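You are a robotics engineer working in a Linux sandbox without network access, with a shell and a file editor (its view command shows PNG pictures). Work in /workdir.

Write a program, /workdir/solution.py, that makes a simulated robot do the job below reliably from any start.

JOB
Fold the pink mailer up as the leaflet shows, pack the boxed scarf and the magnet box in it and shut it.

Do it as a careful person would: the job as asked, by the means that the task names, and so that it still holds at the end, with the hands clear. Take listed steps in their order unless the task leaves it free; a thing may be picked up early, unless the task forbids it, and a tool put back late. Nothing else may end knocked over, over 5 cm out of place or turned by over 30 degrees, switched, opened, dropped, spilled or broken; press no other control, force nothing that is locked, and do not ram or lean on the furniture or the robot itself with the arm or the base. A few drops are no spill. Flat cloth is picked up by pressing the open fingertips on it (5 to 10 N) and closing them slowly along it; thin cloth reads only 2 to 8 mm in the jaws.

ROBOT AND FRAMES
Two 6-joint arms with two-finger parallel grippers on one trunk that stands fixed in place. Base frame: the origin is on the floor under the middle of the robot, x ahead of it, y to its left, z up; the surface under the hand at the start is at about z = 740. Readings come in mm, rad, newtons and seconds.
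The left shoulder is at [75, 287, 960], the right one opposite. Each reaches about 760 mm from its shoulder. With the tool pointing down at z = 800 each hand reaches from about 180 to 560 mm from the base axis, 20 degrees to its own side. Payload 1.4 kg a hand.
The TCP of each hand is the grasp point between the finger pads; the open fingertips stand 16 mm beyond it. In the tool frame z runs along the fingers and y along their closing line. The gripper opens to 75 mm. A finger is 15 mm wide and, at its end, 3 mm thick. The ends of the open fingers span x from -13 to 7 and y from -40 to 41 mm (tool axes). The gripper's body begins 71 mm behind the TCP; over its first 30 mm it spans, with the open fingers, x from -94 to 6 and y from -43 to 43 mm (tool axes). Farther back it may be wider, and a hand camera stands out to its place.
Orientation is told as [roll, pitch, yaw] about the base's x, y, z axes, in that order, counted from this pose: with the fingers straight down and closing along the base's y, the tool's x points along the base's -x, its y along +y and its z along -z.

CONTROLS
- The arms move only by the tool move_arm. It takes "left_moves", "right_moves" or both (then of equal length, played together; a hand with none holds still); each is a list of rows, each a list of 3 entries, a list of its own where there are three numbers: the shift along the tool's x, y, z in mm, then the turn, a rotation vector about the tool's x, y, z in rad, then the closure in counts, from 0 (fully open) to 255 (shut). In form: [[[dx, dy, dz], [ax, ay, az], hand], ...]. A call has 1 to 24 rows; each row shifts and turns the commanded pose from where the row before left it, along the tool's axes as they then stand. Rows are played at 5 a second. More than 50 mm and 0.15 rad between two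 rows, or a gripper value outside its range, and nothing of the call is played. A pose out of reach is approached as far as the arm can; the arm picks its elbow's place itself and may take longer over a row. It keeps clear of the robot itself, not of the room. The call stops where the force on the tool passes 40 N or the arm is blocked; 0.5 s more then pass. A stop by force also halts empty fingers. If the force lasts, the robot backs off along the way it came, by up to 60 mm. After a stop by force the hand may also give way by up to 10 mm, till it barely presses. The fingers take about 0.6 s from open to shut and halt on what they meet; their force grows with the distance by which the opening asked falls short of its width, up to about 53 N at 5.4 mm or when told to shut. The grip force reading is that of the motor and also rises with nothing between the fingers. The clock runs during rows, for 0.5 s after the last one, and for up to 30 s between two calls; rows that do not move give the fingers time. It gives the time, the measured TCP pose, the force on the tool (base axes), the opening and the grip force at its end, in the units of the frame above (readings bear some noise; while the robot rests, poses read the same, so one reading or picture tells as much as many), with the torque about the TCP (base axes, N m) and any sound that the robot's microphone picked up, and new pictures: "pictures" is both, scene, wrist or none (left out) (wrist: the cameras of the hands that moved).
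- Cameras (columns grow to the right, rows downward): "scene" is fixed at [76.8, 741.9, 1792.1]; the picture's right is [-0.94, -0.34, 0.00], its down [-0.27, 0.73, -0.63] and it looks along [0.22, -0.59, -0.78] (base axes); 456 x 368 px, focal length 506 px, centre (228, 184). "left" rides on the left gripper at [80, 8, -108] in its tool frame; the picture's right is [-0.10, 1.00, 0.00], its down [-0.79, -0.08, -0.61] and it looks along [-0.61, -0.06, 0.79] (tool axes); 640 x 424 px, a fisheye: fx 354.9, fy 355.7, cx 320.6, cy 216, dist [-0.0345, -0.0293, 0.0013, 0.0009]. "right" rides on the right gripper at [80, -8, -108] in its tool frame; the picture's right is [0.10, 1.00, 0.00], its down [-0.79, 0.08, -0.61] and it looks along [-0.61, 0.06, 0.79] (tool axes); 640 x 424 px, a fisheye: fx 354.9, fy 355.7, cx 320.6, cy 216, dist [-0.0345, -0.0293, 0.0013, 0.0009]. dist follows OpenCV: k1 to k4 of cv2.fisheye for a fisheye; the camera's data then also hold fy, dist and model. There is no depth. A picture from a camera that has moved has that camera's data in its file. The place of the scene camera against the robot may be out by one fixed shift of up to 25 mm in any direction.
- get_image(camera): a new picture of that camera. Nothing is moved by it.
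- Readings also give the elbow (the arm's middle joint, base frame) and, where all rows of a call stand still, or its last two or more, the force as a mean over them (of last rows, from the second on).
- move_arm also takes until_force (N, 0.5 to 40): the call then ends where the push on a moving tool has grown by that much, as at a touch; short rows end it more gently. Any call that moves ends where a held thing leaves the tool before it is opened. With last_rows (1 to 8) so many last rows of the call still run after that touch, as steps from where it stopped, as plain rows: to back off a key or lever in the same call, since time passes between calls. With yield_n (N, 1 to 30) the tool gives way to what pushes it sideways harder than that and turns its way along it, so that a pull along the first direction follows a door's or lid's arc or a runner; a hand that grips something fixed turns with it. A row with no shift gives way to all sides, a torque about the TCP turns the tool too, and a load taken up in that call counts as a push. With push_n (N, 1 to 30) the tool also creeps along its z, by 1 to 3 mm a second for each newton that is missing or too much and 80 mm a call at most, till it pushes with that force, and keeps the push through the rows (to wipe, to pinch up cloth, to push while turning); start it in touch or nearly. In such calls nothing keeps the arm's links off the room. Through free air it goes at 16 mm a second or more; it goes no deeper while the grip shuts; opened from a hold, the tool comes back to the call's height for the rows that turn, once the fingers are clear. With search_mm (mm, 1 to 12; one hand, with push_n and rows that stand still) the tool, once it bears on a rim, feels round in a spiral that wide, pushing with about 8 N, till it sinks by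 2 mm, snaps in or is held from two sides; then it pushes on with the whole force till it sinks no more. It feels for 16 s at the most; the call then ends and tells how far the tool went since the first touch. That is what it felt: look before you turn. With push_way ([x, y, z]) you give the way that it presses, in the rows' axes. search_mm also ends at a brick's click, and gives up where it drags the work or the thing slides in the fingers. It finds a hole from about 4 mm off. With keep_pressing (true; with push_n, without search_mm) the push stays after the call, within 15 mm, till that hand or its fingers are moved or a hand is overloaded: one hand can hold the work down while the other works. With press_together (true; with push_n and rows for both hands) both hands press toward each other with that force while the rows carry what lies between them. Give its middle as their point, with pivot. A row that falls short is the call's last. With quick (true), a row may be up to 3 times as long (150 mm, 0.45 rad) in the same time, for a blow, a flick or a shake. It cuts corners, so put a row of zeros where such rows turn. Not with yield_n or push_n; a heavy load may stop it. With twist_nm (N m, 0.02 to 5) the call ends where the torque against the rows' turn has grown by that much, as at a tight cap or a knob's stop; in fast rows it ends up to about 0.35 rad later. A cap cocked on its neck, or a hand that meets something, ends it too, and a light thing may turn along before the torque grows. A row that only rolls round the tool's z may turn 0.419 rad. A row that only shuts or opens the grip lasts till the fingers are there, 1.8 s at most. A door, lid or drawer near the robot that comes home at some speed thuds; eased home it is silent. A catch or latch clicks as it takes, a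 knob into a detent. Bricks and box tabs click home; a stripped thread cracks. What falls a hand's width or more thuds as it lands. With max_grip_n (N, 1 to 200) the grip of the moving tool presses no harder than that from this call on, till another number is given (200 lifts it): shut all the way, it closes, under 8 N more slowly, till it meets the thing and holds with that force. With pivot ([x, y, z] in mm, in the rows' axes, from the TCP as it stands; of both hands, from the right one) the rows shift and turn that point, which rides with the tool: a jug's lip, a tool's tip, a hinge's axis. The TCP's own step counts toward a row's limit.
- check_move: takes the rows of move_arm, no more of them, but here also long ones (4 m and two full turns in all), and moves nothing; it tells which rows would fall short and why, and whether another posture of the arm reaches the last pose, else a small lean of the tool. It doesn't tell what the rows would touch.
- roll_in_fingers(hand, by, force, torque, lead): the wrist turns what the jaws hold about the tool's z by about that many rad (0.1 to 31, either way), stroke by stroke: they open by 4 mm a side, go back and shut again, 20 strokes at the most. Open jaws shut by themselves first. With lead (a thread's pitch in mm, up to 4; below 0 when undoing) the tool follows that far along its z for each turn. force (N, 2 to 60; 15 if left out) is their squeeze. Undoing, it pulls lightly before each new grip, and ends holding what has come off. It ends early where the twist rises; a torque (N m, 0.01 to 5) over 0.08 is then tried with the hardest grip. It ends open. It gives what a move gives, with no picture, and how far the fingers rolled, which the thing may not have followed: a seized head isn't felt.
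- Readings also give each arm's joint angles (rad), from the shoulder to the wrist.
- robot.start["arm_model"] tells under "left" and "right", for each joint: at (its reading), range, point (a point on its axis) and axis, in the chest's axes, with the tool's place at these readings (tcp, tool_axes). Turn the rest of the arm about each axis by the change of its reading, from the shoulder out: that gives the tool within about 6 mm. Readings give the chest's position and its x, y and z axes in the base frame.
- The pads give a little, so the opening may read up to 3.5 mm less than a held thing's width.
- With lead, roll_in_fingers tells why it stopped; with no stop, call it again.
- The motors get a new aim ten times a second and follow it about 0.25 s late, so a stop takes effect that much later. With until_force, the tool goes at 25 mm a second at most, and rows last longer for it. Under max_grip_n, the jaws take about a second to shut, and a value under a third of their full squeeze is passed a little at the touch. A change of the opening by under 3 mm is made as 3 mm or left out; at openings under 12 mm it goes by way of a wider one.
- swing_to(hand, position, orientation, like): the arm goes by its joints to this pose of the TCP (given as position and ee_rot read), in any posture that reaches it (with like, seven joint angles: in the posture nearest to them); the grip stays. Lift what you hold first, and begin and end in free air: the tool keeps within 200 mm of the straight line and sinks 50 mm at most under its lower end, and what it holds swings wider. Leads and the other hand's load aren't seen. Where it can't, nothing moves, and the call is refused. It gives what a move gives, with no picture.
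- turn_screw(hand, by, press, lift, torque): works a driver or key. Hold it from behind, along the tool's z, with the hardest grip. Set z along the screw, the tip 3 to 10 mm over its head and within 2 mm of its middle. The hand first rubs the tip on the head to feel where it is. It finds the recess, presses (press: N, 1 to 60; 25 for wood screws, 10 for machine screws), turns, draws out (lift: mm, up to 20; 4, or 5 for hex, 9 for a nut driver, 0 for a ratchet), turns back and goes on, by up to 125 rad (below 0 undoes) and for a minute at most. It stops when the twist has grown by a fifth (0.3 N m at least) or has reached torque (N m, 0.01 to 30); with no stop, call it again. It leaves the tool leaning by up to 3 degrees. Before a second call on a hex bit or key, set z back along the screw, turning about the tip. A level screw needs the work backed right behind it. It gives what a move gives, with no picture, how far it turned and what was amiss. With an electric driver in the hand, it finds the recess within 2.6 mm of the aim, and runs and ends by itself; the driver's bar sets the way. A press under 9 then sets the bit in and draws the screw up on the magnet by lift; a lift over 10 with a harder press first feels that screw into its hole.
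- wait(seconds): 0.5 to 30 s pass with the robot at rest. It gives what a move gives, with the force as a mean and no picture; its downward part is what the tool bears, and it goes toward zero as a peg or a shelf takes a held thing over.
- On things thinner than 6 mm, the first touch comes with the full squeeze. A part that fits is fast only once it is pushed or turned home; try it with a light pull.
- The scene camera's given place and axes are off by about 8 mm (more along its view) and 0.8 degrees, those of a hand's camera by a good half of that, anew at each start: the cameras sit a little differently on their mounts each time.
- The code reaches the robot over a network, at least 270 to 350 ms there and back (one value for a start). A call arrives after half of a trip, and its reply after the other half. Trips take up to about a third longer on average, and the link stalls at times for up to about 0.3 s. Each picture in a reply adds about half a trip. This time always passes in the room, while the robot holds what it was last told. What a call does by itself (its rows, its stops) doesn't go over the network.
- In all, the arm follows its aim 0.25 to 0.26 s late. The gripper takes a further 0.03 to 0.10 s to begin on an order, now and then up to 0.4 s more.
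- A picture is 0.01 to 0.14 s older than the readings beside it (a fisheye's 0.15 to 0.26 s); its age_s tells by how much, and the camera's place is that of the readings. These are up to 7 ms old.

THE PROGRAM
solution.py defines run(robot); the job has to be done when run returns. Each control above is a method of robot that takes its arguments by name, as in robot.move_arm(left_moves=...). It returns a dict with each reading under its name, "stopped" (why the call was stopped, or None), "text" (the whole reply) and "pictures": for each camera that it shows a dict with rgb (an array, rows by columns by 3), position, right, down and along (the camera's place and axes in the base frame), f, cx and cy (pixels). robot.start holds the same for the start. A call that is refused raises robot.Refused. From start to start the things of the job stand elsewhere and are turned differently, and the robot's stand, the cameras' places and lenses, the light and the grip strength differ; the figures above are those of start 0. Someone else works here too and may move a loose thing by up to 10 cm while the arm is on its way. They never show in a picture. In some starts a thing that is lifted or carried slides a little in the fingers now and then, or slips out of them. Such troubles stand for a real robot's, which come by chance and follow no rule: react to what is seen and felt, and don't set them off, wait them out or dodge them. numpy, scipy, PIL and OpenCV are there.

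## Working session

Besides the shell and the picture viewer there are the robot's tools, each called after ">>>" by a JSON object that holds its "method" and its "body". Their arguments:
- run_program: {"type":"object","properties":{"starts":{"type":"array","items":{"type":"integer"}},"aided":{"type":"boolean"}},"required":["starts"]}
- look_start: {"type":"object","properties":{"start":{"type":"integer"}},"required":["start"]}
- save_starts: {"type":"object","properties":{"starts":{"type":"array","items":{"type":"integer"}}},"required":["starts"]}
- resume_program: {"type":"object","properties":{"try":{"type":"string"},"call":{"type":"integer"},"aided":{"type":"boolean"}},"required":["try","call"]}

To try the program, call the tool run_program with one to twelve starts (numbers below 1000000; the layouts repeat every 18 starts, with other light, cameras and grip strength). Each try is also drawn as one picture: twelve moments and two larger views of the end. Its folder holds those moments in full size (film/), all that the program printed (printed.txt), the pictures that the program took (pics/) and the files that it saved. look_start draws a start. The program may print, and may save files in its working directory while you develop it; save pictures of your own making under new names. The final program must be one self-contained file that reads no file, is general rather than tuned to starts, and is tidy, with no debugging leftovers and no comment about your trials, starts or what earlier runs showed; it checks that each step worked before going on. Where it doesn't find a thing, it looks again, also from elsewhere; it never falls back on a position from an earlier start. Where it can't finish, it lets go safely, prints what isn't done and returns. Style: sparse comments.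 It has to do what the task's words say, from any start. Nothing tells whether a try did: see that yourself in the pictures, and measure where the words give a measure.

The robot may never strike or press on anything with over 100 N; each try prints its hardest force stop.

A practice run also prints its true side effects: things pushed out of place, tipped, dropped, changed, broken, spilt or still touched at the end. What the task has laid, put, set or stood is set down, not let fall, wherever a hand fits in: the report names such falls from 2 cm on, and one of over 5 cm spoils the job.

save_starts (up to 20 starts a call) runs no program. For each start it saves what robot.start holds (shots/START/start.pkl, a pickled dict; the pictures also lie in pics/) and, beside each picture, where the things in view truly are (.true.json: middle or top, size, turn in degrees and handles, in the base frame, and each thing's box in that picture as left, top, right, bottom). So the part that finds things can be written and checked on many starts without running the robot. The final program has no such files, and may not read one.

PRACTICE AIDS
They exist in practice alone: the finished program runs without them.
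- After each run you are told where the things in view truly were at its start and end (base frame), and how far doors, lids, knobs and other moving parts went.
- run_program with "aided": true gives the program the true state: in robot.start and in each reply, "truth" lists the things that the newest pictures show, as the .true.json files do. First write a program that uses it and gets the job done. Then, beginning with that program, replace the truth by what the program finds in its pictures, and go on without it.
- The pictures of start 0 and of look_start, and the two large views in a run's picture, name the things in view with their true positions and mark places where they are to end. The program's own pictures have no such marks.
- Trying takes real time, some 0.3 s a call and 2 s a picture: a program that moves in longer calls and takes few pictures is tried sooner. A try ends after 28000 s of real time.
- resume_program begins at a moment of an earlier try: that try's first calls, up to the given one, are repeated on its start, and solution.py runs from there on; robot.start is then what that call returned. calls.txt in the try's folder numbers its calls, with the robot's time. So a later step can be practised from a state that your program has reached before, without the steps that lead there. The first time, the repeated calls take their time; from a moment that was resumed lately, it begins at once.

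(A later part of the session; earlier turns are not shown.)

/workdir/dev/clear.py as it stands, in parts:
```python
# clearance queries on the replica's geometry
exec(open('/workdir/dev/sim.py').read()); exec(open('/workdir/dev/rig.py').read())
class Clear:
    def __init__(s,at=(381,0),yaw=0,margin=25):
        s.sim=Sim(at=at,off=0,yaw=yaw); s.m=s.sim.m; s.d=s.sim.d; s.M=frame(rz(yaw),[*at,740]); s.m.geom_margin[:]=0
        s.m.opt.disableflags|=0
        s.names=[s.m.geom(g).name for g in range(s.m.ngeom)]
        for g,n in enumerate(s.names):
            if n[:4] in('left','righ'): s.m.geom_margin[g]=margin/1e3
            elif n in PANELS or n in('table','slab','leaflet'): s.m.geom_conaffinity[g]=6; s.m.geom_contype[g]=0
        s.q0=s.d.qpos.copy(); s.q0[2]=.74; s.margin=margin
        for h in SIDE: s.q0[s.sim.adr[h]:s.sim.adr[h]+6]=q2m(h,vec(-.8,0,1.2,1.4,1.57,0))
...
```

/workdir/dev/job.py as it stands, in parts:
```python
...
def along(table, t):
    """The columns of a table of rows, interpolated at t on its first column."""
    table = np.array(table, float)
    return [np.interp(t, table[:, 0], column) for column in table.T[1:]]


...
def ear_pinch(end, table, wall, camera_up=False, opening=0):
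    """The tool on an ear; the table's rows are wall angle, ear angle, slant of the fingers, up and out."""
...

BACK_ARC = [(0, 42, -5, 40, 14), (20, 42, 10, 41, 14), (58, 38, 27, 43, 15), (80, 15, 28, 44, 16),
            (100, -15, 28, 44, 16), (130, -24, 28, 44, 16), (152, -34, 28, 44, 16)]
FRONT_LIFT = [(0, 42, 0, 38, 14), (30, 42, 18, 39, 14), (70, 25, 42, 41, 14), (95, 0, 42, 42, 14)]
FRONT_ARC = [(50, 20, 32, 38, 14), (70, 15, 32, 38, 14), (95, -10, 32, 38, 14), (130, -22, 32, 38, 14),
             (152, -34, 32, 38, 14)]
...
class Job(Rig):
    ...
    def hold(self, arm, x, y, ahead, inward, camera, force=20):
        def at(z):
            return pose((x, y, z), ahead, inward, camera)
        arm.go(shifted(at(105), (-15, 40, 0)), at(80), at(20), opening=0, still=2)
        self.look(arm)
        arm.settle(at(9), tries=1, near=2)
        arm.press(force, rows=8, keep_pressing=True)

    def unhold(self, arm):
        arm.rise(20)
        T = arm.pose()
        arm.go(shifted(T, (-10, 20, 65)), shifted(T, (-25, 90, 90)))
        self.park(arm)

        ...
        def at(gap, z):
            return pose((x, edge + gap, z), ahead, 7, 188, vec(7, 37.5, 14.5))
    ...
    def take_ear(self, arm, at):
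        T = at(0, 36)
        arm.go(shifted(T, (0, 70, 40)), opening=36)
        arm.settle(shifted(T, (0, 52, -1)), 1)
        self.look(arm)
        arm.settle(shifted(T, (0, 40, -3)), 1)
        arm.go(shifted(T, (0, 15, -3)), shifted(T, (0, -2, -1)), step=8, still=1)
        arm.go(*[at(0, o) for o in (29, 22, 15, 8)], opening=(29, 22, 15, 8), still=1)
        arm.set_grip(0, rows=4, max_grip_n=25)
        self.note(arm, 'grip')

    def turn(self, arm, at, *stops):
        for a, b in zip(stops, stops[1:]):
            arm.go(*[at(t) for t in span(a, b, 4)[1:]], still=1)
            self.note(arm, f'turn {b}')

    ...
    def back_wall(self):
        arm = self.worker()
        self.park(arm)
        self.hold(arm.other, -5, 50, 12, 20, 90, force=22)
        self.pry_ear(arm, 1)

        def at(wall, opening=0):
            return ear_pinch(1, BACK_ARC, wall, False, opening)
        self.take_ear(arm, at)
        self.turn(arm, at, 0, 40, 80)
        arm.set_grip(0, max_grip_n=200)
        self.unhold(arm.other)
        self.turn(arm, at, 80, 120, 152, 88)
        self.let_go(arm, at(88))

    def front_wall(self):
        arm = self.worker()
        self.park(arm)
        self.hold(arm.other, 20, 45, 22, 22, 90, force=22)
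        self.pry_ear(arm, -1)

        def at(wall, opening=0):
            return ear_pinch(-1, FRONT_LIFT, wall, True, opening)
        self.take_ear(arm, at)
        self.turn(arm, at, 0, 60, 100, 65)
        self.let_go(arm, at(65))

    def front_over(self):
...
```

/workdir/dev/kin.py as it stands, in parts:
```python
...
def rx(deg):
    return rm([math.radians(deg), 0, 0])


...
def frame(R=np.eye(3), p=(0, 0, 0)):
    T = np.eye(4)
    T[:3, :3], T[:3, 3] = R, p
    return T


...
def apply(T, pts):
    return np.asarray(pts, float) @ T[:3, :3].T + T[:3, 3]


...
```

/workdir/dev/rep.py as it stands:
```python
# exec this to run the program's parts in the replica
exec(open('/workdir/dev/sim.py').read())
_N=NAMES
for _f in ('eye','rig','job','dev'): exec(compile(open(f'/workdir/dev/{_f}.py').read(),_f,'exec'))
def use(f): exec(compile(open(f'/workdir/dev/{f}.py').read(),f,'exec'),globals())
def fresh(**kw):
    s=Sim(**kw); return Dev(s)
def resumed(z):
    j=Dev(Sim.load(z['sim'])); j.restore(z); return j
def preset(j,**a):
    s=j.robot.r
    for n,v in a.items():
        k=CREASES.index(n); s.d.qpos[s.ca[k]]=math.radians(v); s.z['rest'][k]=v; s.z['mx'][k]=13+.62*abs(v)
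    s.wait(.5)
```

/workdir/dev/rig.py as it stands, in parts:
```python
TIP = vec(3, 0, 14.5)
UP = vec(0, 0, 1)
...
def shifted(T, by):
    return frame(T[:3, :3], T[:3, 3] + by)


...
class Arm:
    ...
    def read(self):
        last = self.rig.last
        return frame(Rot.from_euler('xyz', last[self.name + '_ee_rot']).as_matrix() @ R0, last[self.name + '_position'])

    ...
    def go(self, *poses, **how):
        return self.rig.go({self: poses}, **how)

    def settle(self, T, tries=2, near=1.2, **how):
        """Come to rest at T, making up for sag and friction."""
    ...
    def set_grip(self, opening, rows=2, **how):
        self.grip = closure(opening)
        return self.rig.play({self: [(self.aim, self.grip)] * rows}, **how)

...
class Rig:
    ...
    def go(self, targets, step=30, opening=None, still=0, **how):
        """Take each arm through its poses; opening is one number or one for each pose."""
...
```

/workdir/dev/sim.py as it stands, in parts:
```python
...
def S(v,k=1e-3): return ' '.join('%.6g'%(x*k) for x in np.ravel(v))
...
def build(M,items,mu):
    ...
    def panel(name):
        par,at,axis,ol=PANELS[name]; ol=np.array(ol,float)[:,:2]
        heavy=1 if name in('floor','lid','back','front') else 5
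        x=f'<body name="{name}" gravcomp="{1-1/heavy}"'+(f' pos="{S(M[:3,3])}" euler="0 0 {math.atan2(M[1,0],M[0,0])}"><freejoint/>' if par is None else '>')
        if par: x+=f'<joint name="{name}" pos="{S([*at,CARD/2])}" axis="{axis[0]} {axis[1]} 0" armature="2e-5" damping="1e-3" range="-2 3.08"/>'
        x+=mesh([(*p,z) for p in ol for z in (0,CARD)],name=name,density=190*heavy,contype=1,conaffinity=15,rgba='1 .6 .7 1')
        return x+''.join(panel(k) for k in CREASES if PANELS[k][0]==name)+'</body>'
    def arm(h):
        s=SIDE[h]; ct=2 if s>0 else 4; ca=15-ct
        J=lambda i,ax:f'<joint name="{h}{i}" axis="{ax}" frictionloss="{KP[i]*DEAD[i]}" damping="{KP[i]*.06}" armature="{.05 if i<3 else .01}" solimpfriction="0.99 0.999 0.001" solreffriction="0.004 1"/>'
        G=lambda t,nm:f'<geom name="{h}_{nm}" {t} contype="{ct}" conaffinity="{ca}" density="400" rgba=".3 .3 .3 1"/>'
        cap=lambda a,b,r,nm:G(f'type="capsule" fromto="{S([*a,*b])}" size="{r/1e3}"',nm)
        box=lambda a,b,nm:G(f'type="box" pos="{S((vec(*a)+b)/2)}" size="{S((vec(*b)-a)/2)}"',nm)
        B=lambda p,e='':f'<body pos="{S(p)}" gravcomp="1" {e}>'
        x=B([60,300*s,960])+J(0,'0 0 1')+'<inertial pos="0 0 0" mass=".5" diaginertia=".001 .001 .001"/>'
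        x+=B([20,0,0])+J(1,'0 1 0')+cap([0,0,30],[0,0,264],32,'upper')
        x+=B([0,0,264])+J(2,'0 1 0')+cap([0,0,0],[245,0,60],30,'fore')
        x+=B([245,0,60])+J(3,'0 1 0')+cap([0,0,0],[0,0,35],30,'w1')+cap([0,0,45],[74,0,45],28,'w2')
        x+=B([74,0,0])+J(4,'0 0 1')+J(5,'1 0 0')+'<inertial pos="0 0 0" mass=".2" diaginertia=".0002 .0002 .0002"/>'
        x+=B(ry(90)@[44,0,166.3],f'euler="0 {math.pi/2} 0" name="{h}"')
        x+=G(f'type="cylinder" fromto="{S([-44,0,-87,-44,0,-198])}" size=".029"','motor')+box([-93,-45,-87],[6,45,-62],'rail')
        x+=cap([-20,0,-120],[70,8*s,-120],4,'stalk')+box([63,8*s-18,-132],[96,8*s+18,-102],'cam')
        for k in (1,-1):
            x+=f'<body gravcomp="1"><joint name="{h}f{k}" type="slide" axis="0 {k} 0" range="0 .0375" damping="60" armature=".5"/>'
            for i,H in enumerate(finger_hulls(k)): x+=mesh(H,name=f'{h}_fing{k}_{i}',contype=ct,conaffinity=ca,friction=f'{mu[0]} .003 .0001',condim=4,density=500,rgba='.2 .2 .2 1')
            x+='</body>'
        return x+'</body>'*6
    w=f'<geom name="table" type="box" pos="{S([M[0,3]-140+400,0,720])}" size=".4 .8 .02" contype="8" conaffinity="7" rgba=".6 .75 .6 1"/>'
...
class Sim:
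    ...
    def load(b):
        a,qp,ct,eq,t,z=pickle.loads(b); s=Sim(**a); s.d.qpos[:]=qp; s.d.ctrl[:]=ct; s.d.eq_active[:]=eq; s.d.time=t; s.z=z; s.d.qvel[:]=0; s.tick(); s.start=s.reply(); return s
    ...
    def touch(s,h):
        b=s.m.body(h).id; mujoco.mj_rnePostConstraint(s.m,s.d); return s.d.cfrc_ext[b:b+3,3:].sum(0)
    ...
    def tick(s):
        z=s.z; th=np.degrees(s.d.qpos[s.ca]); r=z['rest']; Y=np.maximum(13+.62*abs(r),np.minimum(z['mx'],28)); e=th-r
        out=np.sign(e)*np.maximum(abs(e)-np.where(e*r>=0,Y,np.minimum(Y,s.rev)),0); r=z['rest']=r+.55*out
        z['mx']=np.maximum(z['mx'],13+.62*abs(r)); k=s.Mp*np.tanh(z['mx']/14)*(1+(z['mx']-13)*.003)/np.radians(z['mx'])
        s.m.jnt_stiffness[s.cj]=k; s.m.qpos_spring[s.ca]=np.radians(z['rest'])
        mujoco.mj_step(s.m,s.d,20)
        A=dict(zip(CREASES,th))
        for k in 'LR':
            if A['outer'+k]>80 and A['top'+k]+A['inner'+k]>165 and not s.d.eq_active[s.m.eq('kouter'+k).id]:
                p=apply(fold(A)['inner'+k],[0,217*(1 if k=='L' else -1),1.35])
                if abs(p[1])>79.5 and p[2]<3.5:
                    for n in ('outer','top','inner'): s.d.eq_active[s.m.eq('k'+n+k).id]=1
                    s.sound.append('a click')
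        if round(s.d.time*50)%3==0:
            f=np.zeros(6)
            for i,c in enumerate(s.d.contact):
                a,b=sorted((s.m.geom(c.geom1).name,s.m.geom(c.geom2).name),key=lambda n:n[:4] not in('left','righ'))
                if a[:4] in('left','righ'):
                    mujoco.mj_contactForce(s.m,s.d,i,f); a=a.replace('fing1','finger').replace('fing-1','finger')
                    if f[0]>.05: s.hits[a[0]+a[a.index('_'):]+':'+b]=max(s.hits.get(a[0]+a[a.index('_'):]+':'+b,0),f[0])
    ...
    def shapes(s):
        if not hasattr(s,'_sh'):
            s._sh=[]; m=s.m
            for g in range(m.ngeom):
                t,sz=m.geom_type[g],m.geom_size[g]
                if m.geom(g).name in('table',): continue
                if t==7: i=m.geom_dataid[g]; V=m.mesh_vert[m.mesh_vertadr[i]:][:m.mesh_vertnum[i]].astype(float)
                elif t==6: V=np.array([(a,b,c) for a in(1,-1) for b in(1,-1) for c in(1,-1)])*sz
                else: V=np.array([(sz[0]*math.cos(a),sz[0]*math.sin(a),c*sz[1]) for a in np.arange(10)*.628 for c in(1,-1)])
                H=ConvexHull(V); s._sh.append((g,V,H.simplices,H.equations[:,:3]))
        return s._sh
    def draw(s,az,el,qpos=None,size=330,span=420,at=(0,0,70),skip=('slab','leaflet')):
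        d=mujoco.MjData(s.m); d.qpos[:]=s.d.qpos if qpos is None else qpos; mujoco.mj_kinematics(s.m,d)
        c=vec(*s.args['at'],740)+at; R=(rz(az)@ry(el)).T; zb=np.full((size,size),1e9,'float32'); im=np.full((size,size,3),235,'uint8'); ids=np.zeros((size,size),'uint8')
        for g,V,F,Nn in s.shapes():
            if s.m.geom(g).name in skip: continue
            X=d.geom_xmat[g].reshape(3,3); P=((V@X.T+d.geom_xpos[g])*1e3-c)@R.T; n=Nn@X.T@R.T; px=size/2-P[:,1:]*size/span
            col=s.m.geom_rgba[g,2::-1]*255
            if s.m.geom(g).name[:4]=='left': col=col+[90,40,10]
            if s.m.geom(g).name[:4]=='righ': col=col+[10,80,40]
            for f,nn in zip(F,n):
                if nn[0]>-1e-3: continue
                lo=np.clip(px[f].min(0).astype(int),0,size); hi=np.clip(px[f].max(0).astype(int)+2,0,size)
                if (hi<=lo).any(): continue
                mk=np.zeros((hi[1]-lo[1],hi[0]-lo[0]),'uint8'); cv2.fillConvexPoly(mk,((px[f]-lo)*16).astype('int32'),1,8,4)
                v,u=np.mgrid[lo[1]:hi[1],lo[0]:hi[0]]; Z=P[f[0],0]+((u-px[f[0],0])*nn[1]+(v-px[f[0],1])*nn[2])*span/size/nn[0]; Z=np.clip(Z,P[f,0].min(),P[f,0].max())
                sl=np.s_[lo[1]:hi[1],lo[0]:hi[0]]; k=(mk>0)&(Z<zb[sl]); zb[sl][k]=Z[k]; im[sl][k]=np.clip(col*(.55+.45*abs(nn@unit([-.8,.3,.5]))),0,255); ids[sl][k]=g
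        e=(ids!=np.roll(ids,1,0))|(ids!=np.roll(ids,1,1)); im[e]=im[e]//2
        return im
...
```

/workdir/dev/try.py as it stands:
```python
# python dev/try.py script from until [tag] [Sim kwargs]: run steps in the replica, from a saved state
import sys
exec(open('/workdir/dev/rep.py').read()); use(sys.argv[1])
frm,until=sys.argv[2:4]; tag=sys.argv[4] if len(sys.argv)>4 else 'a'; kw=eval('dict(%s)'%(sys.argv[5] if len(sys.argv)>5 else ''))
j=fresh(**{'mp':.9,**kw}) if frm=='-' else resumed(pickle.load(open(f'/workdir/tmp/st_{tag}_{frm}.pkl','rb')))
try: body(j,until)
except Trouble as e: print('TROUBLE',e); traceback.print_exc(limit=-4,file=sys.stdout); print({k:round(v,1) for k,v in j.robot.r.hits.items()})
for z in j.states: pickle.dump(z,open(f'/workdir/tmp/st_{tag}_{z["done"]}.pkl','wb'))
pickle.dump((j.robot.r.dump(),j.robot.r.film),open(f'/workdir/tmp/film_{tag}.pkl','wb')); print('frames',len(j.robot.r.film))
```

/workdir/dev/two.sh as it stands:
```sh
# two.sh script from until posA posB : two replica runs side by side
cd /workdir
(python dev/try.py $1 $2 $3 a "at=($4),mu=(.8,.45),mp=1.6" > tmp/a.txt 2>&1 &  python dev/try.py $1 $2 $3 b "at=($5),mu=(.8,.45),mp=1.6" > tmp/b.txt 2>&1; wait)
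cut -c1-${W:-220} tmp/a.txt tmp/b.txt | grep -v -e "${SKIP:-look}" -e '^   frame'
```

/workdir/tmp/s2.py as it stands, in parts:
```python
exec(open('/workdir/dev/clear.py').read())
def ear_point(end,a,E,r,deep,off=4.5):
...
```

View /workdir/tmp/a.png

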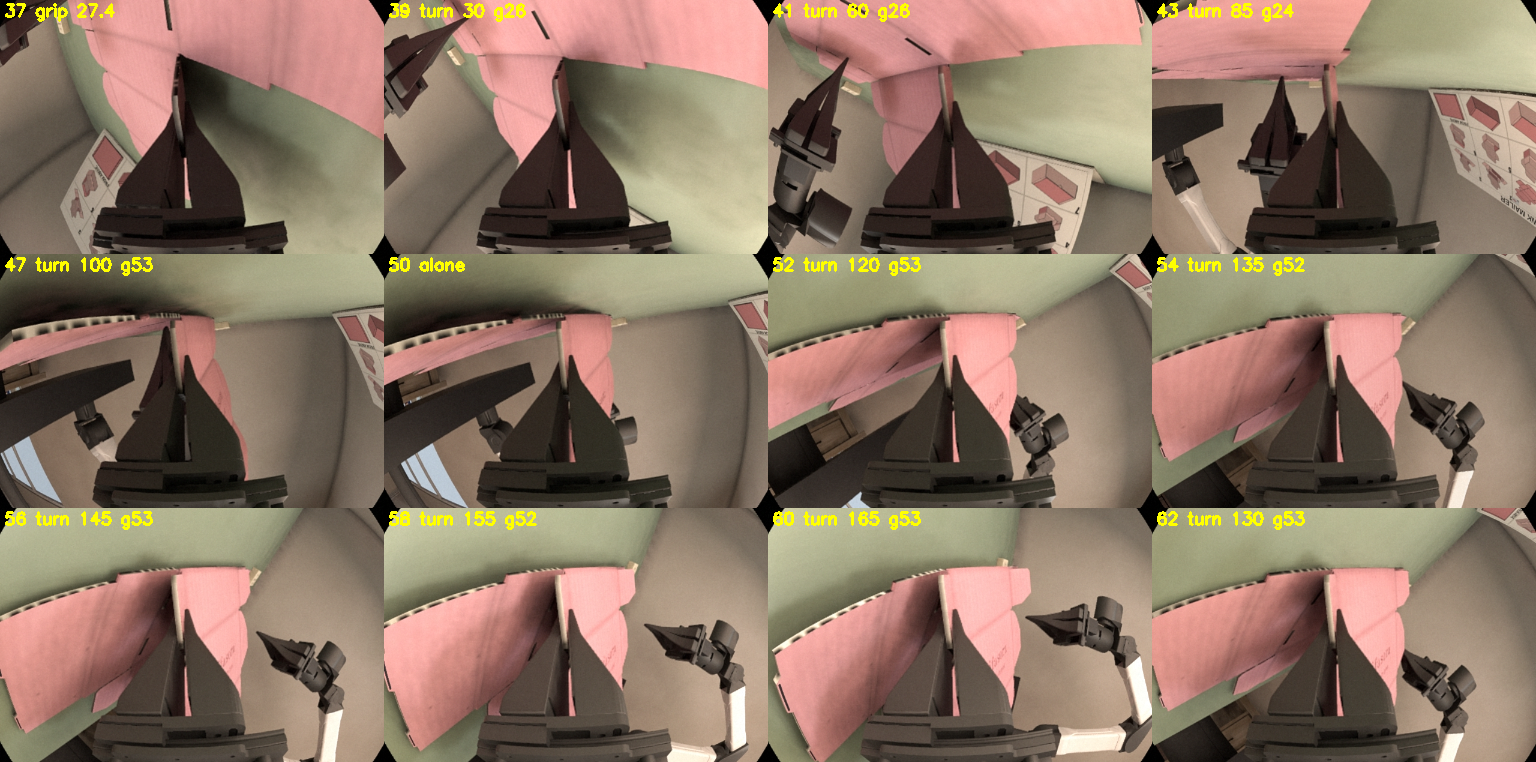

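```bash
cd /workdir; python - <<'E'
s=open('dev/job.py').read()
a=s.index('BACK_ARC = '); b=s.index('FRONT_ARC')
s=s[:a]+'''BACK_ARC = [(0, 42, -5, 38, 23), (20, 42, 10, 38, 23), (58, 38, 28, 38, 24), (80, 15, 29, 39, 24),
            (100, -15, 29, 39, 24), (130, -24, 29, 39, 24), (155, -35, 29, 39, 24)]
FRONT_LIFT = [(0, 42, 0, 38, 16), (30, 42, 18, 39, 16), (70, 28, 42, 41, 16), (95, 12, 46, 42, 16)]
'''+s[b:]
s=s.replace("self.hold(arm.other, -5, 50, 12, 20, 90, force=22)","self.hold(arm.other, -8, 12, 25, 18, 180, force=22)")
s=s.replace('''        self.turn(arm, at, 0, 40, 80)
        arm.set_grip(0, max_grip_n=200)
        self.unhold(arm.other)
        self.turn(arm, at, 80, 120, 152, 88)''','''        self.turn(arm, at, 0, 40, 65)
        arm.set_grip(0, max_grip_n=200)
        self.turn(arm, at, 65, 92)
        self.unhold(arm.other)
        self.turn(arm, at, 92, 125, 154, 88)''')
s=s.replace('''        def at(wall, opening=0):
            return ear_pinch(1, BACK_ARC, wall, False, opening)''','''        def at(wall, opening=0):
            tilt, = along([(60, 0), (80, 2), (105, 2), (125, 0)], wall)
            return frame(rx(tilt), UP * 1.5 * tilt) @ ear_pinch(1, BACK_ARC, wall, False, opening)''')
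s=s.replace("self.turn(arm, at, 0, 60, 100, 65)","self.turn(arm, at, 0, 60, 96, 65)").replace("self.hold(arm.other, 20, 45, 22, 22, 90, force=22)","self.hold(arm.other, 18, 42, 17, 22, 90, force=22)")
s=s.replace("arm.go(shifted(T, (0, 70, 40)), opening=36)\n        arm.settle(shifted(T, (0, 52, -1)), 1)","arm.go(shifted(T, (0, 62, 40)), opening=36)\n        arm.settle(shifted(T, (0, 45, -3)), 1)").replace("arm.settle(shifted(T, (0, 40, -3)), 1)\n        arm.go(shifted(T, (0, 15, -3)), shifted(T, (0, -2, -1)), step=8, still=1)","low = UP * (4 - apply(T, TIP + [0, 16, 0])[2])\n        arm.settle(shifted(T, low + (0, 36, 0)), 1)\n        arm.go(shifted(T, low + (0, 12, 0)), shifted(T, (0, -2, -1)), step=8, still=1)")
open('dev/job.py','w').write(s)
E
sed -i 's/mp=1.6/mp=${MP:-1.3}/g' dev/two.sh; time sh dev/two.sh x7 - s_fover 331,-80 481,20
```

```text
=== s_survey call 4 t 3 
   hits 
 16 l pried tip [89.8 81.7 42.7] o 75.2 F [-4.8, 11.0, 2.6] bearL50 M [331. -80.] -0 tilt 0
 27 l grip tip [ 94.4 101.8  16. ] o 2.6 F [0.5, 1.0, 1.8] bearL43 M [332. -79.] -0 tilt 0
 28 l turn 40 tip [ 79.1 104.   37. ] o 2.9 F [7.6, 0.7, -1.0] back35 bearL42 M [333. -78.] -1 tilt 0
 29 l turn 65 tip [ 63.3 107.7  42.1] o 3.2 F [5.7, 2.8, -0.5] back60 bearL33 M [333. -78.] -1 tilt 0
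 31 l turn 92 tip [ 61.3 113.7  43.5] o 2.3 F [-1.3, 3.8, 2.2] back91 lid-21 bearL3 M [336. -77.] -3 tilt 0
 35 l turn 125 tip [ 41.9 101.6  45.2] o 2.2 F [4.2, 0.7, 3.8] back123 lid-12 wingL-8 M [299. -64.] -28 tilt 0
 36 l turn 154 tip [24.2 90.2 45.1] o 2.8 F [1.5, 3.9, 16.5] back137 lid-5 bearL-23 wingL-30 bearR-7 M [294. -78.] -24 tilt 0
 37 l turn 88 tip [ 61.5 101.6  55.5] o 1.8 F [4.2, -1.2, 4.0] back90 lid-5 fearL2 bearL13 outerL2 wingL-10 M [325. -78.] -11 tilt 2
=== s_back call 41 t 61 back77 lid-5 bearL5 wingL-10
   hits r_finger_0:floor=39.2 l_finger_0:table=7.4 l_finger_0:bearL=97.5 l_finger_1:bearL=16.3 l_finger_2:wingL=3.6 r_finger_2:lid=13.3 r_cam:slab=29.8 r_finger_1:wingR=0.8 l_rail:wingL=25.7 l_finger_2:lid=2.0 l_finger_0
=== s_square call 75 t 103 back75 lid-6 bearL5 wingL-10
   hits l_finger_0:table=16.5 r_finger_0:table=9.2 l_finger_0:innerL=4.8 r_finger_0:innerR=3.2
 88 l pried tip [-71.8  78.5  40.6] o 75.2 F [-3.4, 9.6, 1.1] back75 lid-6 fearL48 bearL5 wingL-10 M [407. -84.] 1 tilt 0
 98 l grip tip [-89.5  96.5  11.9] o 2.6 F [2.8, 1.0, 2.5] back75 lid-6 fearL43 bearL5 wingL-10 M [408. -83.] 0 tilt 0
 99 l turn 60 tip [-64.5  97.4  38.3] o 2.6 F [-1.9, -1.5, -3.6] front49 back77 lid-6 fearL37 bearL5 wingL-10 outerR2 M [411. -78.] 7 tilt 4
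 100 l turn 96 tip [-47.4 107.1  31. ] o 3.7 F [-12.0, 6.3, -2.2] front86 back80 lid-6 fearL22 bearL5 outerL-2 wingL-10 fearR-2 outerR2 M [414. -77.] 6 tilt 4
 101 l turn 65 tip [-52.1 105.   27.5] o 2.6 F [12.1, -3.7, -9.7] front61 back76 lid-5 fearL34 bearL5 wingL-10 M [414. -77.] 6 tilt 3
=== s_front call 105 t 148 front45 back75 lid-6 fearL22 bearL5 wingL-10
   hits r_finger_0:floor=30.6 l_finger_0:table=7.8 l_finger_0:fearL=25.2 l_finger_1:fearL=23.6 l_finger_2:innerL=0.2 r_rail:front=8.3
   ! 112 stopped in row 1 (left) by force
 112 l turn 120 tip [-69.3  94.   40.4] o 0 F [-0.6, 1.4, 1.3] front46 back76 lid-6 fearL24 bearL5 wingL-10 M [434. -73.] 11 tilt 0
 113 l turn 150 tip [-37.4  85.   57.8] o 10.2 F [-15.7, 10.2, 25.8] front77 back75 lid-6 fearL-50 bearL5 wingL-10 M [450. -89.] 2 tilt 1
 114 l turn 90 tip [-53.7 101.6  34.1] o 0 F [7.2, -2.7, -4.4] front46 back75 lid-6 fearL-5 bearL5 wingL-10 M [440. -97.] 9 tilt 0
=== s_fover call 118 t 172 front47 back76 lid-6 fearL-5 bearL5 wingL-10
   hits r_finger_0:floor=66.6 l_finger_0:fearL=122.9 r_rail:front=22.3
frames 562
=== s_survey call 20 t 25 
   hits r_finger_0:table=10.9 l_finger_0:table=8.9 l_finger_0:innerL=2.4 r_finger_0:innerR=3.8
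 33 r pried tip [89.9 80.5 45. ] o 75.2 F [-2.4, -8.5, 0.8] bearR51 M [401.  18.] -1 tilt 0
 44 r grip tip [ 93.5 101.6  15.9] o 2.6 F [-0.7, -0.5, 1.2] bearR42 M [403.  18.] -1 tilt 0
 45 r turn 40 tip [ 77.5 105.2  33.4] o 2.5 F [9.6, -0.2, -4.6] back37 bearR43 M [405.  14.] 1 tilt 0
 46 r turn 65 tip [ 62.3 111.   35.3] o 2.6 F [9.5, 0.0, -6.9] back64 bearR36 M [406.  13.] 2 tilt 0
 48 r turn 92 tip [ 61.1 119.1  39.8] o 0.4 F [2.7, -6.7, -0.2] back91 lid-18 M [407.  17.] -0 tilt 0
 52 r turn 125 tip [ 40.8 102.3  43.2] o 1.1 F [3.6, 0.0, 1.4] back122 lid-11 bearR3 wingR-7 M [362.   3.] 28 tilt 0
TROUBLE the right arm does not reach [ 19. 114.  41.]
Traceback (most recent call last):
  File "job", line 120, in turn
  File "rig", line 110, in go
  File "rig", line 151, in go
  File "rig", line 96, in route
Trouble: the right arm does not reach [ 19. 114.  41.]
{'l_finger_0:floor': np.float64(59.9), 'r_finger_0:table': np.float64(6.7), 'r_finger_0:bearR': np.float64(94.0), 'r_finger_1:bearR': np.float64(14.6), 'r_finger_2:wingR': np.float64(2.4), 'l_finger_2:lid': np.float64(36
frames 254
real	0m52.555s
user	1m24.134s
sys	0m0.167s
```

```bash
cd /workdir; cat > tmp/dbg.py <<'E'
import sys
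exec(open('/workdir/dev/rep.py').read()); use('x7')
j=resumed(pickle.load(open('/workdir/tmp/st_a_s_front.pkl','rb'))); s=j.robot.r
old=s.tick; n=[0]
def tick():
    old(); o=s.d.qpos[s.adr['left']+6]*2e3; o2=s.d.qpos[s.adr['left']+7]*2e3
    if o<8 and n[0]<60:
        n[0]+=1; f=np.zeros(6); out=[]
        for i,c in enumerate(s.d.contact):
            a,b=s.m.geom(c.geom1).name,s.m.geom(c.geom2).name
            if 'left' in a+b: mujoco.mj_contactForce(s.m,s.d,i,f); out.append(f'{(a+b).replace("left_","")}:{c.dist*1e3:.2f}/{f[0]:.0f}')
        if n[0]%3==0: print(f'{o:.2f} {o2:.2f}',s.touch('left').round(),' '.join(out)[:200])
s.tick=tick
j.front_over()
E
python tmp/dbg.py | cut -c1-250
```

```text
 109 l look  tip [-81.2 135.4  61.7] moved [-0.4  0.7  1.2] front45 back75 lid-6 fearL22 bearL5 wingL-10 M [414. -77.] 6 tilt 0
2.54 2.62 [-6.  1.  3.] fearLfing1_0:-0.12/8 fearLfing1_0:-0.12/0 fearLfing-1_0:-0.06/10 fearLfing-1_0:-0.06/0
-2.16 -1.83 [ -1. -30.  14.] fearLfing1_0:-2.14/40 fearLfing-1_0:-2.46/25
-1.13 -0.78 [ -0. -19.   8.] fearLfing1_0:-1.75/25 fearLfing-1_0:-1.93/16
-1.81 -1.49 [ 18. -24.  -6.] fearLfing1_0:-2.15/34 fearLfing1_0:-2.15/0 fearLfing-1_0:-2.19/19
-1.92 -1.63 [ 14. -31.   8.] fearLfing1_0:-2.36/0 fearLfing1_0:-2.36/51 fearLfing-1_0:-2.66/29
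-0.73 -0.39 [  9. -13.  -5.] fearLfing1_0:-1.71/15 fearLfing1_0:-1.71/0 fearLfing-1_0:-1.72/8
0.32 0.67 [-5. -5. -7.] fearLfing1_0:-1.19/39 fearLfing-1_0:-1.19/46 fearLfing-1_0:-1.19/0
-0.03 0.31 [-5. 10.  3.] fearLfing1_0:-1.19/10 fearLfing-1_0:-1.43/15
-0.43 -0.09 [-2. -6. -8.] fearLfing1_0:-1.42/32 fearLfing-1_0:-1.82/38 fearLfing-1_0:-1.82/0
-2.13 -1.83 [-14.  38.   6.] fearLfing1_0:-2.46/29 fearLfing-1_0:-2.58/46
2.27 2.66 [2. 1. 2.] fearLfing1_0:-0.12/16 fearLfing1_0:-0.12/14 fearLfing1_0:-0.12/14 fearLfing1_0:-0.12/15 fearLfing-1_0:-0.12/15 fearLfing-1_0:-0.12/13 fearLfing-1_0:-0.12/16 fearLfing-1_0:-0.12/13
-0.01 0.38 [-10.  30.   0.] fearLfing1_0:-1.14/25 fearLfing-1_0:-1.10/40
-3.01 -2.70 [-7. 22. -5.] fearLfing1_0:-2.69/27 fearLfing-1_0:-2.87/41
-0.19 0.19 [ -2. -13.  20.] fearLfing1_0:-1.25/35 fearLfing1_0:-1.25/0 fearLfing-1_0:-1.54/21
2.36 2.75 [-10.   6.  -5.] fearLfing1_0:-0.08/0 fearLfing1_0:-0.08/37 fearLfing-1_0:-0.08/22 fearLfing-1_0:-0.08/27
-0.92 -0.58 [  7. -10.  -1.] fearLfing1_0:-1.60/0 fearLfing1_0:-1.60/18 fearLfing-1_0:-1.91/12
-1.86 -1.55 [-15.  37.   7.] fearLfing1_0:-2.27/29 fearLfing-1_0:-2.44/46
-0.60 -0.27 [-14.  27.  -3.] fearLfing1_0:-1.67/24 fearLfing-1_0:-1.65/0 fearLfing-1_0:-1.65/44
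   ! 111 stopped in row 2 (left) by force
-0.02 0.31 [  9. -15.  -3.] fearLfing1_0:-1.15/23 fearLfing1_0:-1.15/0 fearLfing-1_0:-1.54/14
0.20 0.55 [ 10. -13.  -1.] fearLfing1_0:-1.30/30 fearLfing1_0:-1.30/0 fearLfing-1_0:-1.12/19
   ! 112 stopped in row 6 (left) by force
 112 l turn 120 tip [-56.   92.1  47.6] o 0.2 F [-1.3, 2.3, 2.7] front65 back76 lid-6 fearL21 bearL5 wingL-10 M [437. -79.] 13 tilt 0
 113 l turn 150 tip [-45.7  83.1  54.8] o 11.5 F [-20.7, 1.1, 21.5] front106 back75 lid-6 fearL-46 bearL5 wingL-10 M [421. -97.] 2 tilt 0
 114 l turn 90 tip [-48.5  90.8  49. ] o 0 F [-0.3, -0.8, 8.0] front88 back76 lid-6 fearL-9 bearL5 wingL-10 M [420. -98.] 2 tilt 0
 117 l look  tip [-70.1 170.7  60.5] moved [-14.   18.   -1.2] front61 back75 lid-6 fearL-9 bearL5 wingL-10 M [420. -98.] 2 tilt 0
```

```bash
cd /workdir; python - <<'E'
s=open('dev/sim.py').read()
s=s.replace("heavy=1 if name in('floor','lid','back','front') else 5","heavy=2 if name in('floor','lid','back') else 20 if 'ear' in name else 8")
s=s.replace('armature="2e-5" damping="1e-3"','armature="1e-4" damping="8e-3"')
s=s.replace("""density=500,rgba='.2 .2 .2 1')
""","""density=500,rgba='.2 .2 .2 1')
            for i,(a,b) in enumerate([(-2,13),(6.5,13),(-9,5),(7.5,5),(-18,-5),(7.5,-5),(-30,-20),(7.5,-20),(-1,-5)]): x+=f'<geom name="{h}_fing{k}_0p{i}" type="sphere" size=".001" pos="{S([a,k*.8,b])}" contype="{ct}" conaffinity="1" friction="{mu[0]} .003 .0001" density="1"/>'
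""")
s=s.replace("a=a.replace('fing1','finger').replace('fing-1','finger')","a=a.replace('fing1','finger').replace('fing-1','finger').split('p')[0] if 'fing' in a else a")
s=s.replace("if s.m.geom(g).name in skip: continue","if s.m.geom(g).name in skip or s.m.geom_type[g]==2: continue").replace("if m.geom(g).name in('table',): continue","if m.geom(g).name in('table',) or t==2: continue")
open('dev/sim.py','w').write(s)
s=open('dev/clear.py').read()
s=s.replace("            if n[:4] in('left','righ'): s.m","            if s.m.geom_type[g]==2: s.m.geom_contype[g]=s.m.geom_conaffinity[g]=0\n            elif n[:4] in('left','righ'): s.m")
open('dev/clear.py','w').write(s)
s=open('dev/job.py').read()
s=s.replace("self.hold(arm.other, -8, 12, 25, 18, 180, force=22)","self.hold(arm.other, -8, 42, 18, 20, 90, force=22)")
open('dev/job.py','w').write(s)
E
python tmp/dbg.py | cut -c1-200 | tail -12;  time sh dev/two.sh x7 - s_fover 331,-80 481,20
```

```text
2.88 3.26 [-3.  5.  5.] fing1_0p0fearL:-0.01/9 fing1_0p1fearL:-0.02/9 fing1_0p2fearL:-0.01/8 fing1_0p3fearL:-0.02/9 fing1_0p5fearL:-0.02/9 fing1_0p8fearL:-0.01/8 fing-1_0p0fearL:-0.02/9 fing-1_0p1fear
2.88 3.26 [-4.  6.  7.] fing1_0p0fearL:-0.01/9 fing1_0p1fearL:-0.02/9 fing1_0p2fearL:-0.01/8 fing1_0p3fearL:-0.02/9 fing1_0p5fearL:-0.02/9 fing1_0p8fearL:-0.01/8 fing-1_0p0fearL:-0.02/9 fing-1_0p1fear
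2.88 3.26 [-3.  5.  5.] fing1_0p0fearL:-0.01/9 fing1_0p1fearL:-0.02/9 fing1_0p2fearL:-0.01/8 fing1_0p3fearL:-0.02/9 fing1_0p5fearL:-0.02/9 fing1_0p8fearL:-0.01/8 fing-1_0p0fearL:-0.02/9 fing-1_0p1fear
2.88 3.26 [-3.  5.  5.] fing1_0p0fearL:-0.01/9 fing1_0p1fearL:-0.02/9 fing1_0p2fearL:-0.01/8 fing1_0p3fearL:-0.02/9 fing1_0p5fearL:-0.02/9 fing1_0p8fearL:-0.01/8 fing-1_0p0fearL:-0.02/9 fing-1_0p1fear
2.88 3.26 [-3.  5.  5.] fing1_0p0fearL:-0.01/9 fing1_0p1fearL:-0.02/9 fing1_0p2fearL:-0.01/8 fing1_0p3fearL:-0.02/9 fing1_0p5fearL:-0.02/9 fing1_0p8fearL:-0.01/8 fing-1_0p0fearL:-0.02/9 fing-1_0p1fear
2.88 3.26 [-4.  6.  7.] fing1_0p0fearL:-0.01/9 fing1_0p1fearL:-0.02/9 fing1_0p2fearL:-0.01/8 fing1_0p3fearL:-0.02/9 fing1_0p5fearL:-0.02/9 fing1_0p8fearL:-0.01/8 fing-1_0p0fearL:-0.02/9 fing-1_0p1fear
2.88 3.26 [-4.  6.  7.] fing1_0p0fearL:-0.01/9 fing1_0p1fearL:-0.02/9 fing1_0p2fearL:-0.01/8 fing1_0p3fearL:-0.02/9 fing1_0p5fearL:-0.02/9 fing1_0p8fearL:-0.01/8 fing-1_0p0fearL:-0.02/9 fing-1_0p1fear
2.88 3.26 [-4.  6.  7.] fing1_0p0fearL:-0.01/9 fing1_0p1fearL:-0.02/9 fing1_0p2fearL:-0.01/8 fing1_0p3fearL:-0.02/9 fing1_0p5fearL:-0.02/9 fing1_0p8fearL:-0.01/8 fing-1_0p0fearL:-0.02/9 fing-1_0p1fear
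 112 l turn 120 tip [-41.   97.   39.1] o 3.1 F [-14.5, 7.9, 10.2] front118 back75 lid-6 fearL-20 bearL5 wingL-10 M [405. -83.] 0 tilt 0
 113 l turn 150 tip [-26.5  93.6  39.7] o 4.2 F [-12.5, 11.4, 18.2] front143 back70 lid-6 fearL-32 bearL5 wingL-10 fearR-50 M [403. -84.] -1 tilt 4
 114 l turn 90 tip [-56.8  98.4  41. ] o 2.9 F [4.4, 3.7, 2.0] front94 back75 lid-6 fearL-12 bearL5 wingL-10 fearR-24 M [403. -83.] 0 tilt 0
 117 l look  tip [-52.1 151.6  64.4] moved [ 1.9  1.3 -1.2] front112 back75 lid-6 fearL-5 bearL5 wingL-10 fearR-24 M [402. -83.] 1 tilt 0
=== s_survey call 4 t 3 
   hits 
 16 l pried tip [92.4 79.8 43.5] o 75.2 F [-4.3, 10.6, 2.3] bearL51 M [333. -81.] -1 tilt 0
 27 l grip tip [ 95.6 101.4  16.6] o 3.0 F [2.9, -0.3, 2.3] bearL43 M [333. -80.] -1 tilt 0
 28 l turn 40 tip [ 78.7 103.8  36.5] o 3.9 F [8.4, -0.4, -2.0] back33 bearL42 M [334. -80.] -1 tilt 0
 29 l turn 65 tip [ 63.7 107.9  41.2] o 4.5 F [6.8, 0.0, -1.2] back57 bearL34 M [334. -80.] -1 tilt 0
 31 l turn 92 tip [ 62.2 108.3  48.5] o 2.9 F [-5.1, 3.3, -1.0] back93 wingL-25 fearR2 outerR2 M [339. -81.] -3 tilt 3
 35 l turn 125 tip [ 38.4 102.5  42.4] o 2.9 F [8.7, 0.1, -0.7] back124 bearL-19 wingL-40 M [326. -86.] -3 tilt 1
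 36 l turn 154 tip [25.5 88.3 48.4] o 4.0 F [1.1, 3.9, 21.4] front8 back140 lid9 bearL-28 wingL-49 bearR-34 M [ 325. -100.] -4 tilt 8
 37 l turn 88 tip [ 53.8 107.   45.7] o 2.9 F [9.2, -0.1, -3.0] back87 lid7 bearL4 wingL-26 bearR-16 outerR2 M [331. -84.] -2 tilt 2
=== s_back call 41 t 64 back77 bearL-3 wingL-25 bearR-16
   hits r_finger_0:floor=40.3 l_finger_0:table=9.2 l_finger_0:bearL=56.5 l_finger_1:bearL=1.0 l_finger_2:wingL=18.7
=== s_square call 59 t 87 back77 bearL-3 wingL-25 bearR-16
   hits r_finger_0:table=9.9 l_finger_0:table=13.5 r_finger_0:innerR=2.2 l_finger_0:innerL=2.3
 72 l pried tip [-72.2  78.5  42.1] o 75.2 F [-3.8, 9.9, 1.1] back77 fearL49 bearL-3 wingL-25 bearR-16 M [404. -88.] 1 tilt 0
 82 l grip tip [-89.7  96.5  11.6] o 3.0 F [2.3, 0.4, 3.3] back77 fearL43 bearL-3 wingL-25 bearR-16 M [405. -88.] 1 tilt 0
 83 l turn 60 tip [-67.1  96.7  39.5] o 3.4 F [-4.3, -0.3, -5.9] front51 back80 fearL33 bearL-3 wingL-25 bearR-14 outerR3 M [407. -86.] 4 tilt 3
 84 l turn 96 tip [-46.9 104.1  36. ] o 3.0 F [-10.5, 4.9, 0.2] front93 back80 fearL16 bearL-3 outerL-2 wingL-25 fearR-5 bearR-14 outerR3 M [409. -85.] 3 tilt 3
 85 l turn 65 tip [-52.6 104.6  28.1] o 3.0 F [12.3, -3.0, -10.1] front65 back77 fearL31 bearL-3 wingL-25 bearR-16 M [410. -84.] 3 tilt 0
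=== s_front call 89 t 132 front49 back77 fearL22 bearL-3 wingL-25 bearR-16
   hits r_finger_0:floor=33.6 l_finger_0:table=9.0 l_finger_0:fearL=29.4 l_finger_1:fearL=10.0 l_finger_2:innerL=0.3 r_rail:front=2.0
 96 l turn 120 tip [-39.9  97.7  37.9] o 2.9 F [-14.0, 7.7, 9.0] front118 back77 fearL-20 bearL-3 wingL-25 bearR-16 M [402. -88.] -2 tilt 0
 97 l turn 150 tip [-26.   94.9  37.8] o 4.1 F [-12.5, 11.3, 16.3] front142 back77 fearL-32 bearL-3 wingL-25 fearR-43 bearR-16 M [401. -89.] -2 tilt 4
 98 l turn 90 tip [-58.7  98.9  40.4] o 2.9 F [4.3, 4.9, 4.0] front95 back77 fearL-10 bearL-3 wingL-25 fearR-21 bearR-16 M [399. -88.] -1 tilt 0
=== s_fover call 102 t 157 front113 back77 fearL-5 bearL-3 wingL-25 fearR-21 bearR-16
   hits r_finger_0:floor=30.7 l_finger_0:fearL=56.5 r_rail:front=33.2
frames 530
=== s_survey call 20 t 25 
   hits r_finger_0:table=10.6 l_finger_0:table=8.7 l_finger_0:innerL=3.9 r_finger_0:innerR=1.7
 33 r pried tip [89.2 80.5 44.8] o 75.2 F [-1.8, -8.4, 0.7] bearR51 M [399.  21.] -1 tilt 0
 44 r grip tip [ 93.9 101.6  16.2] o 3.0 F [-1.3, -0.5, 1.9] bearR42 M [401.  21.] -0 tilt 0
 45 r turn 40 tip [ 77.3 103.9  35.3] o 3.0 F [11.3, -0.4, -3.8] back37 bearR42 M [403.  20.] 0 tilt 0
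 46 r turn 65 tip [ 61.5 108.2  37.9] o 3.0 F [10.2, 1.7, -5.6] back63 bearR34 M [403.  20.] 0 tilt 0
 48 r turn 92 tip [ 61.9 110.3  46.1] o 2.9 F [-6.3, -1.0, -2.1] back93 fearL2 outerL2 wingR-23 M [404.  21.] 1 tilt 3
 52 r turn 125 tip [36.2 99.9 44.6] o 2.9 F [9.4, -2.5, 0.1] back120 bearL-2 outerL2 bearR-15 wingR-35 M [381.  28.] 6 tilt 4
TROUBLE the right arm does not reach [ 19. 114.  41.]
Traceback (most recent call last):
  File "job", line 120, in turn
  File "rig", line 110, in go
  File "rig", line 151, in go
  File "rig", line 96, in route
Trouble: the right arm does not reach [ 19. 114.  41.]
{'l_finger_0:floor': np.float64(34.8), 'r_finger_0:table': np.float64(8.0), 'r_finger_0:bearR': np.float64(27.9), 'r_finger_1:bearR': np.float64(1.2), 'r_finger_2:wingR': np.float64(15.5)}
frames 251
real	0m41.474s
user	1m4.567s
sys	0m0.147s
```

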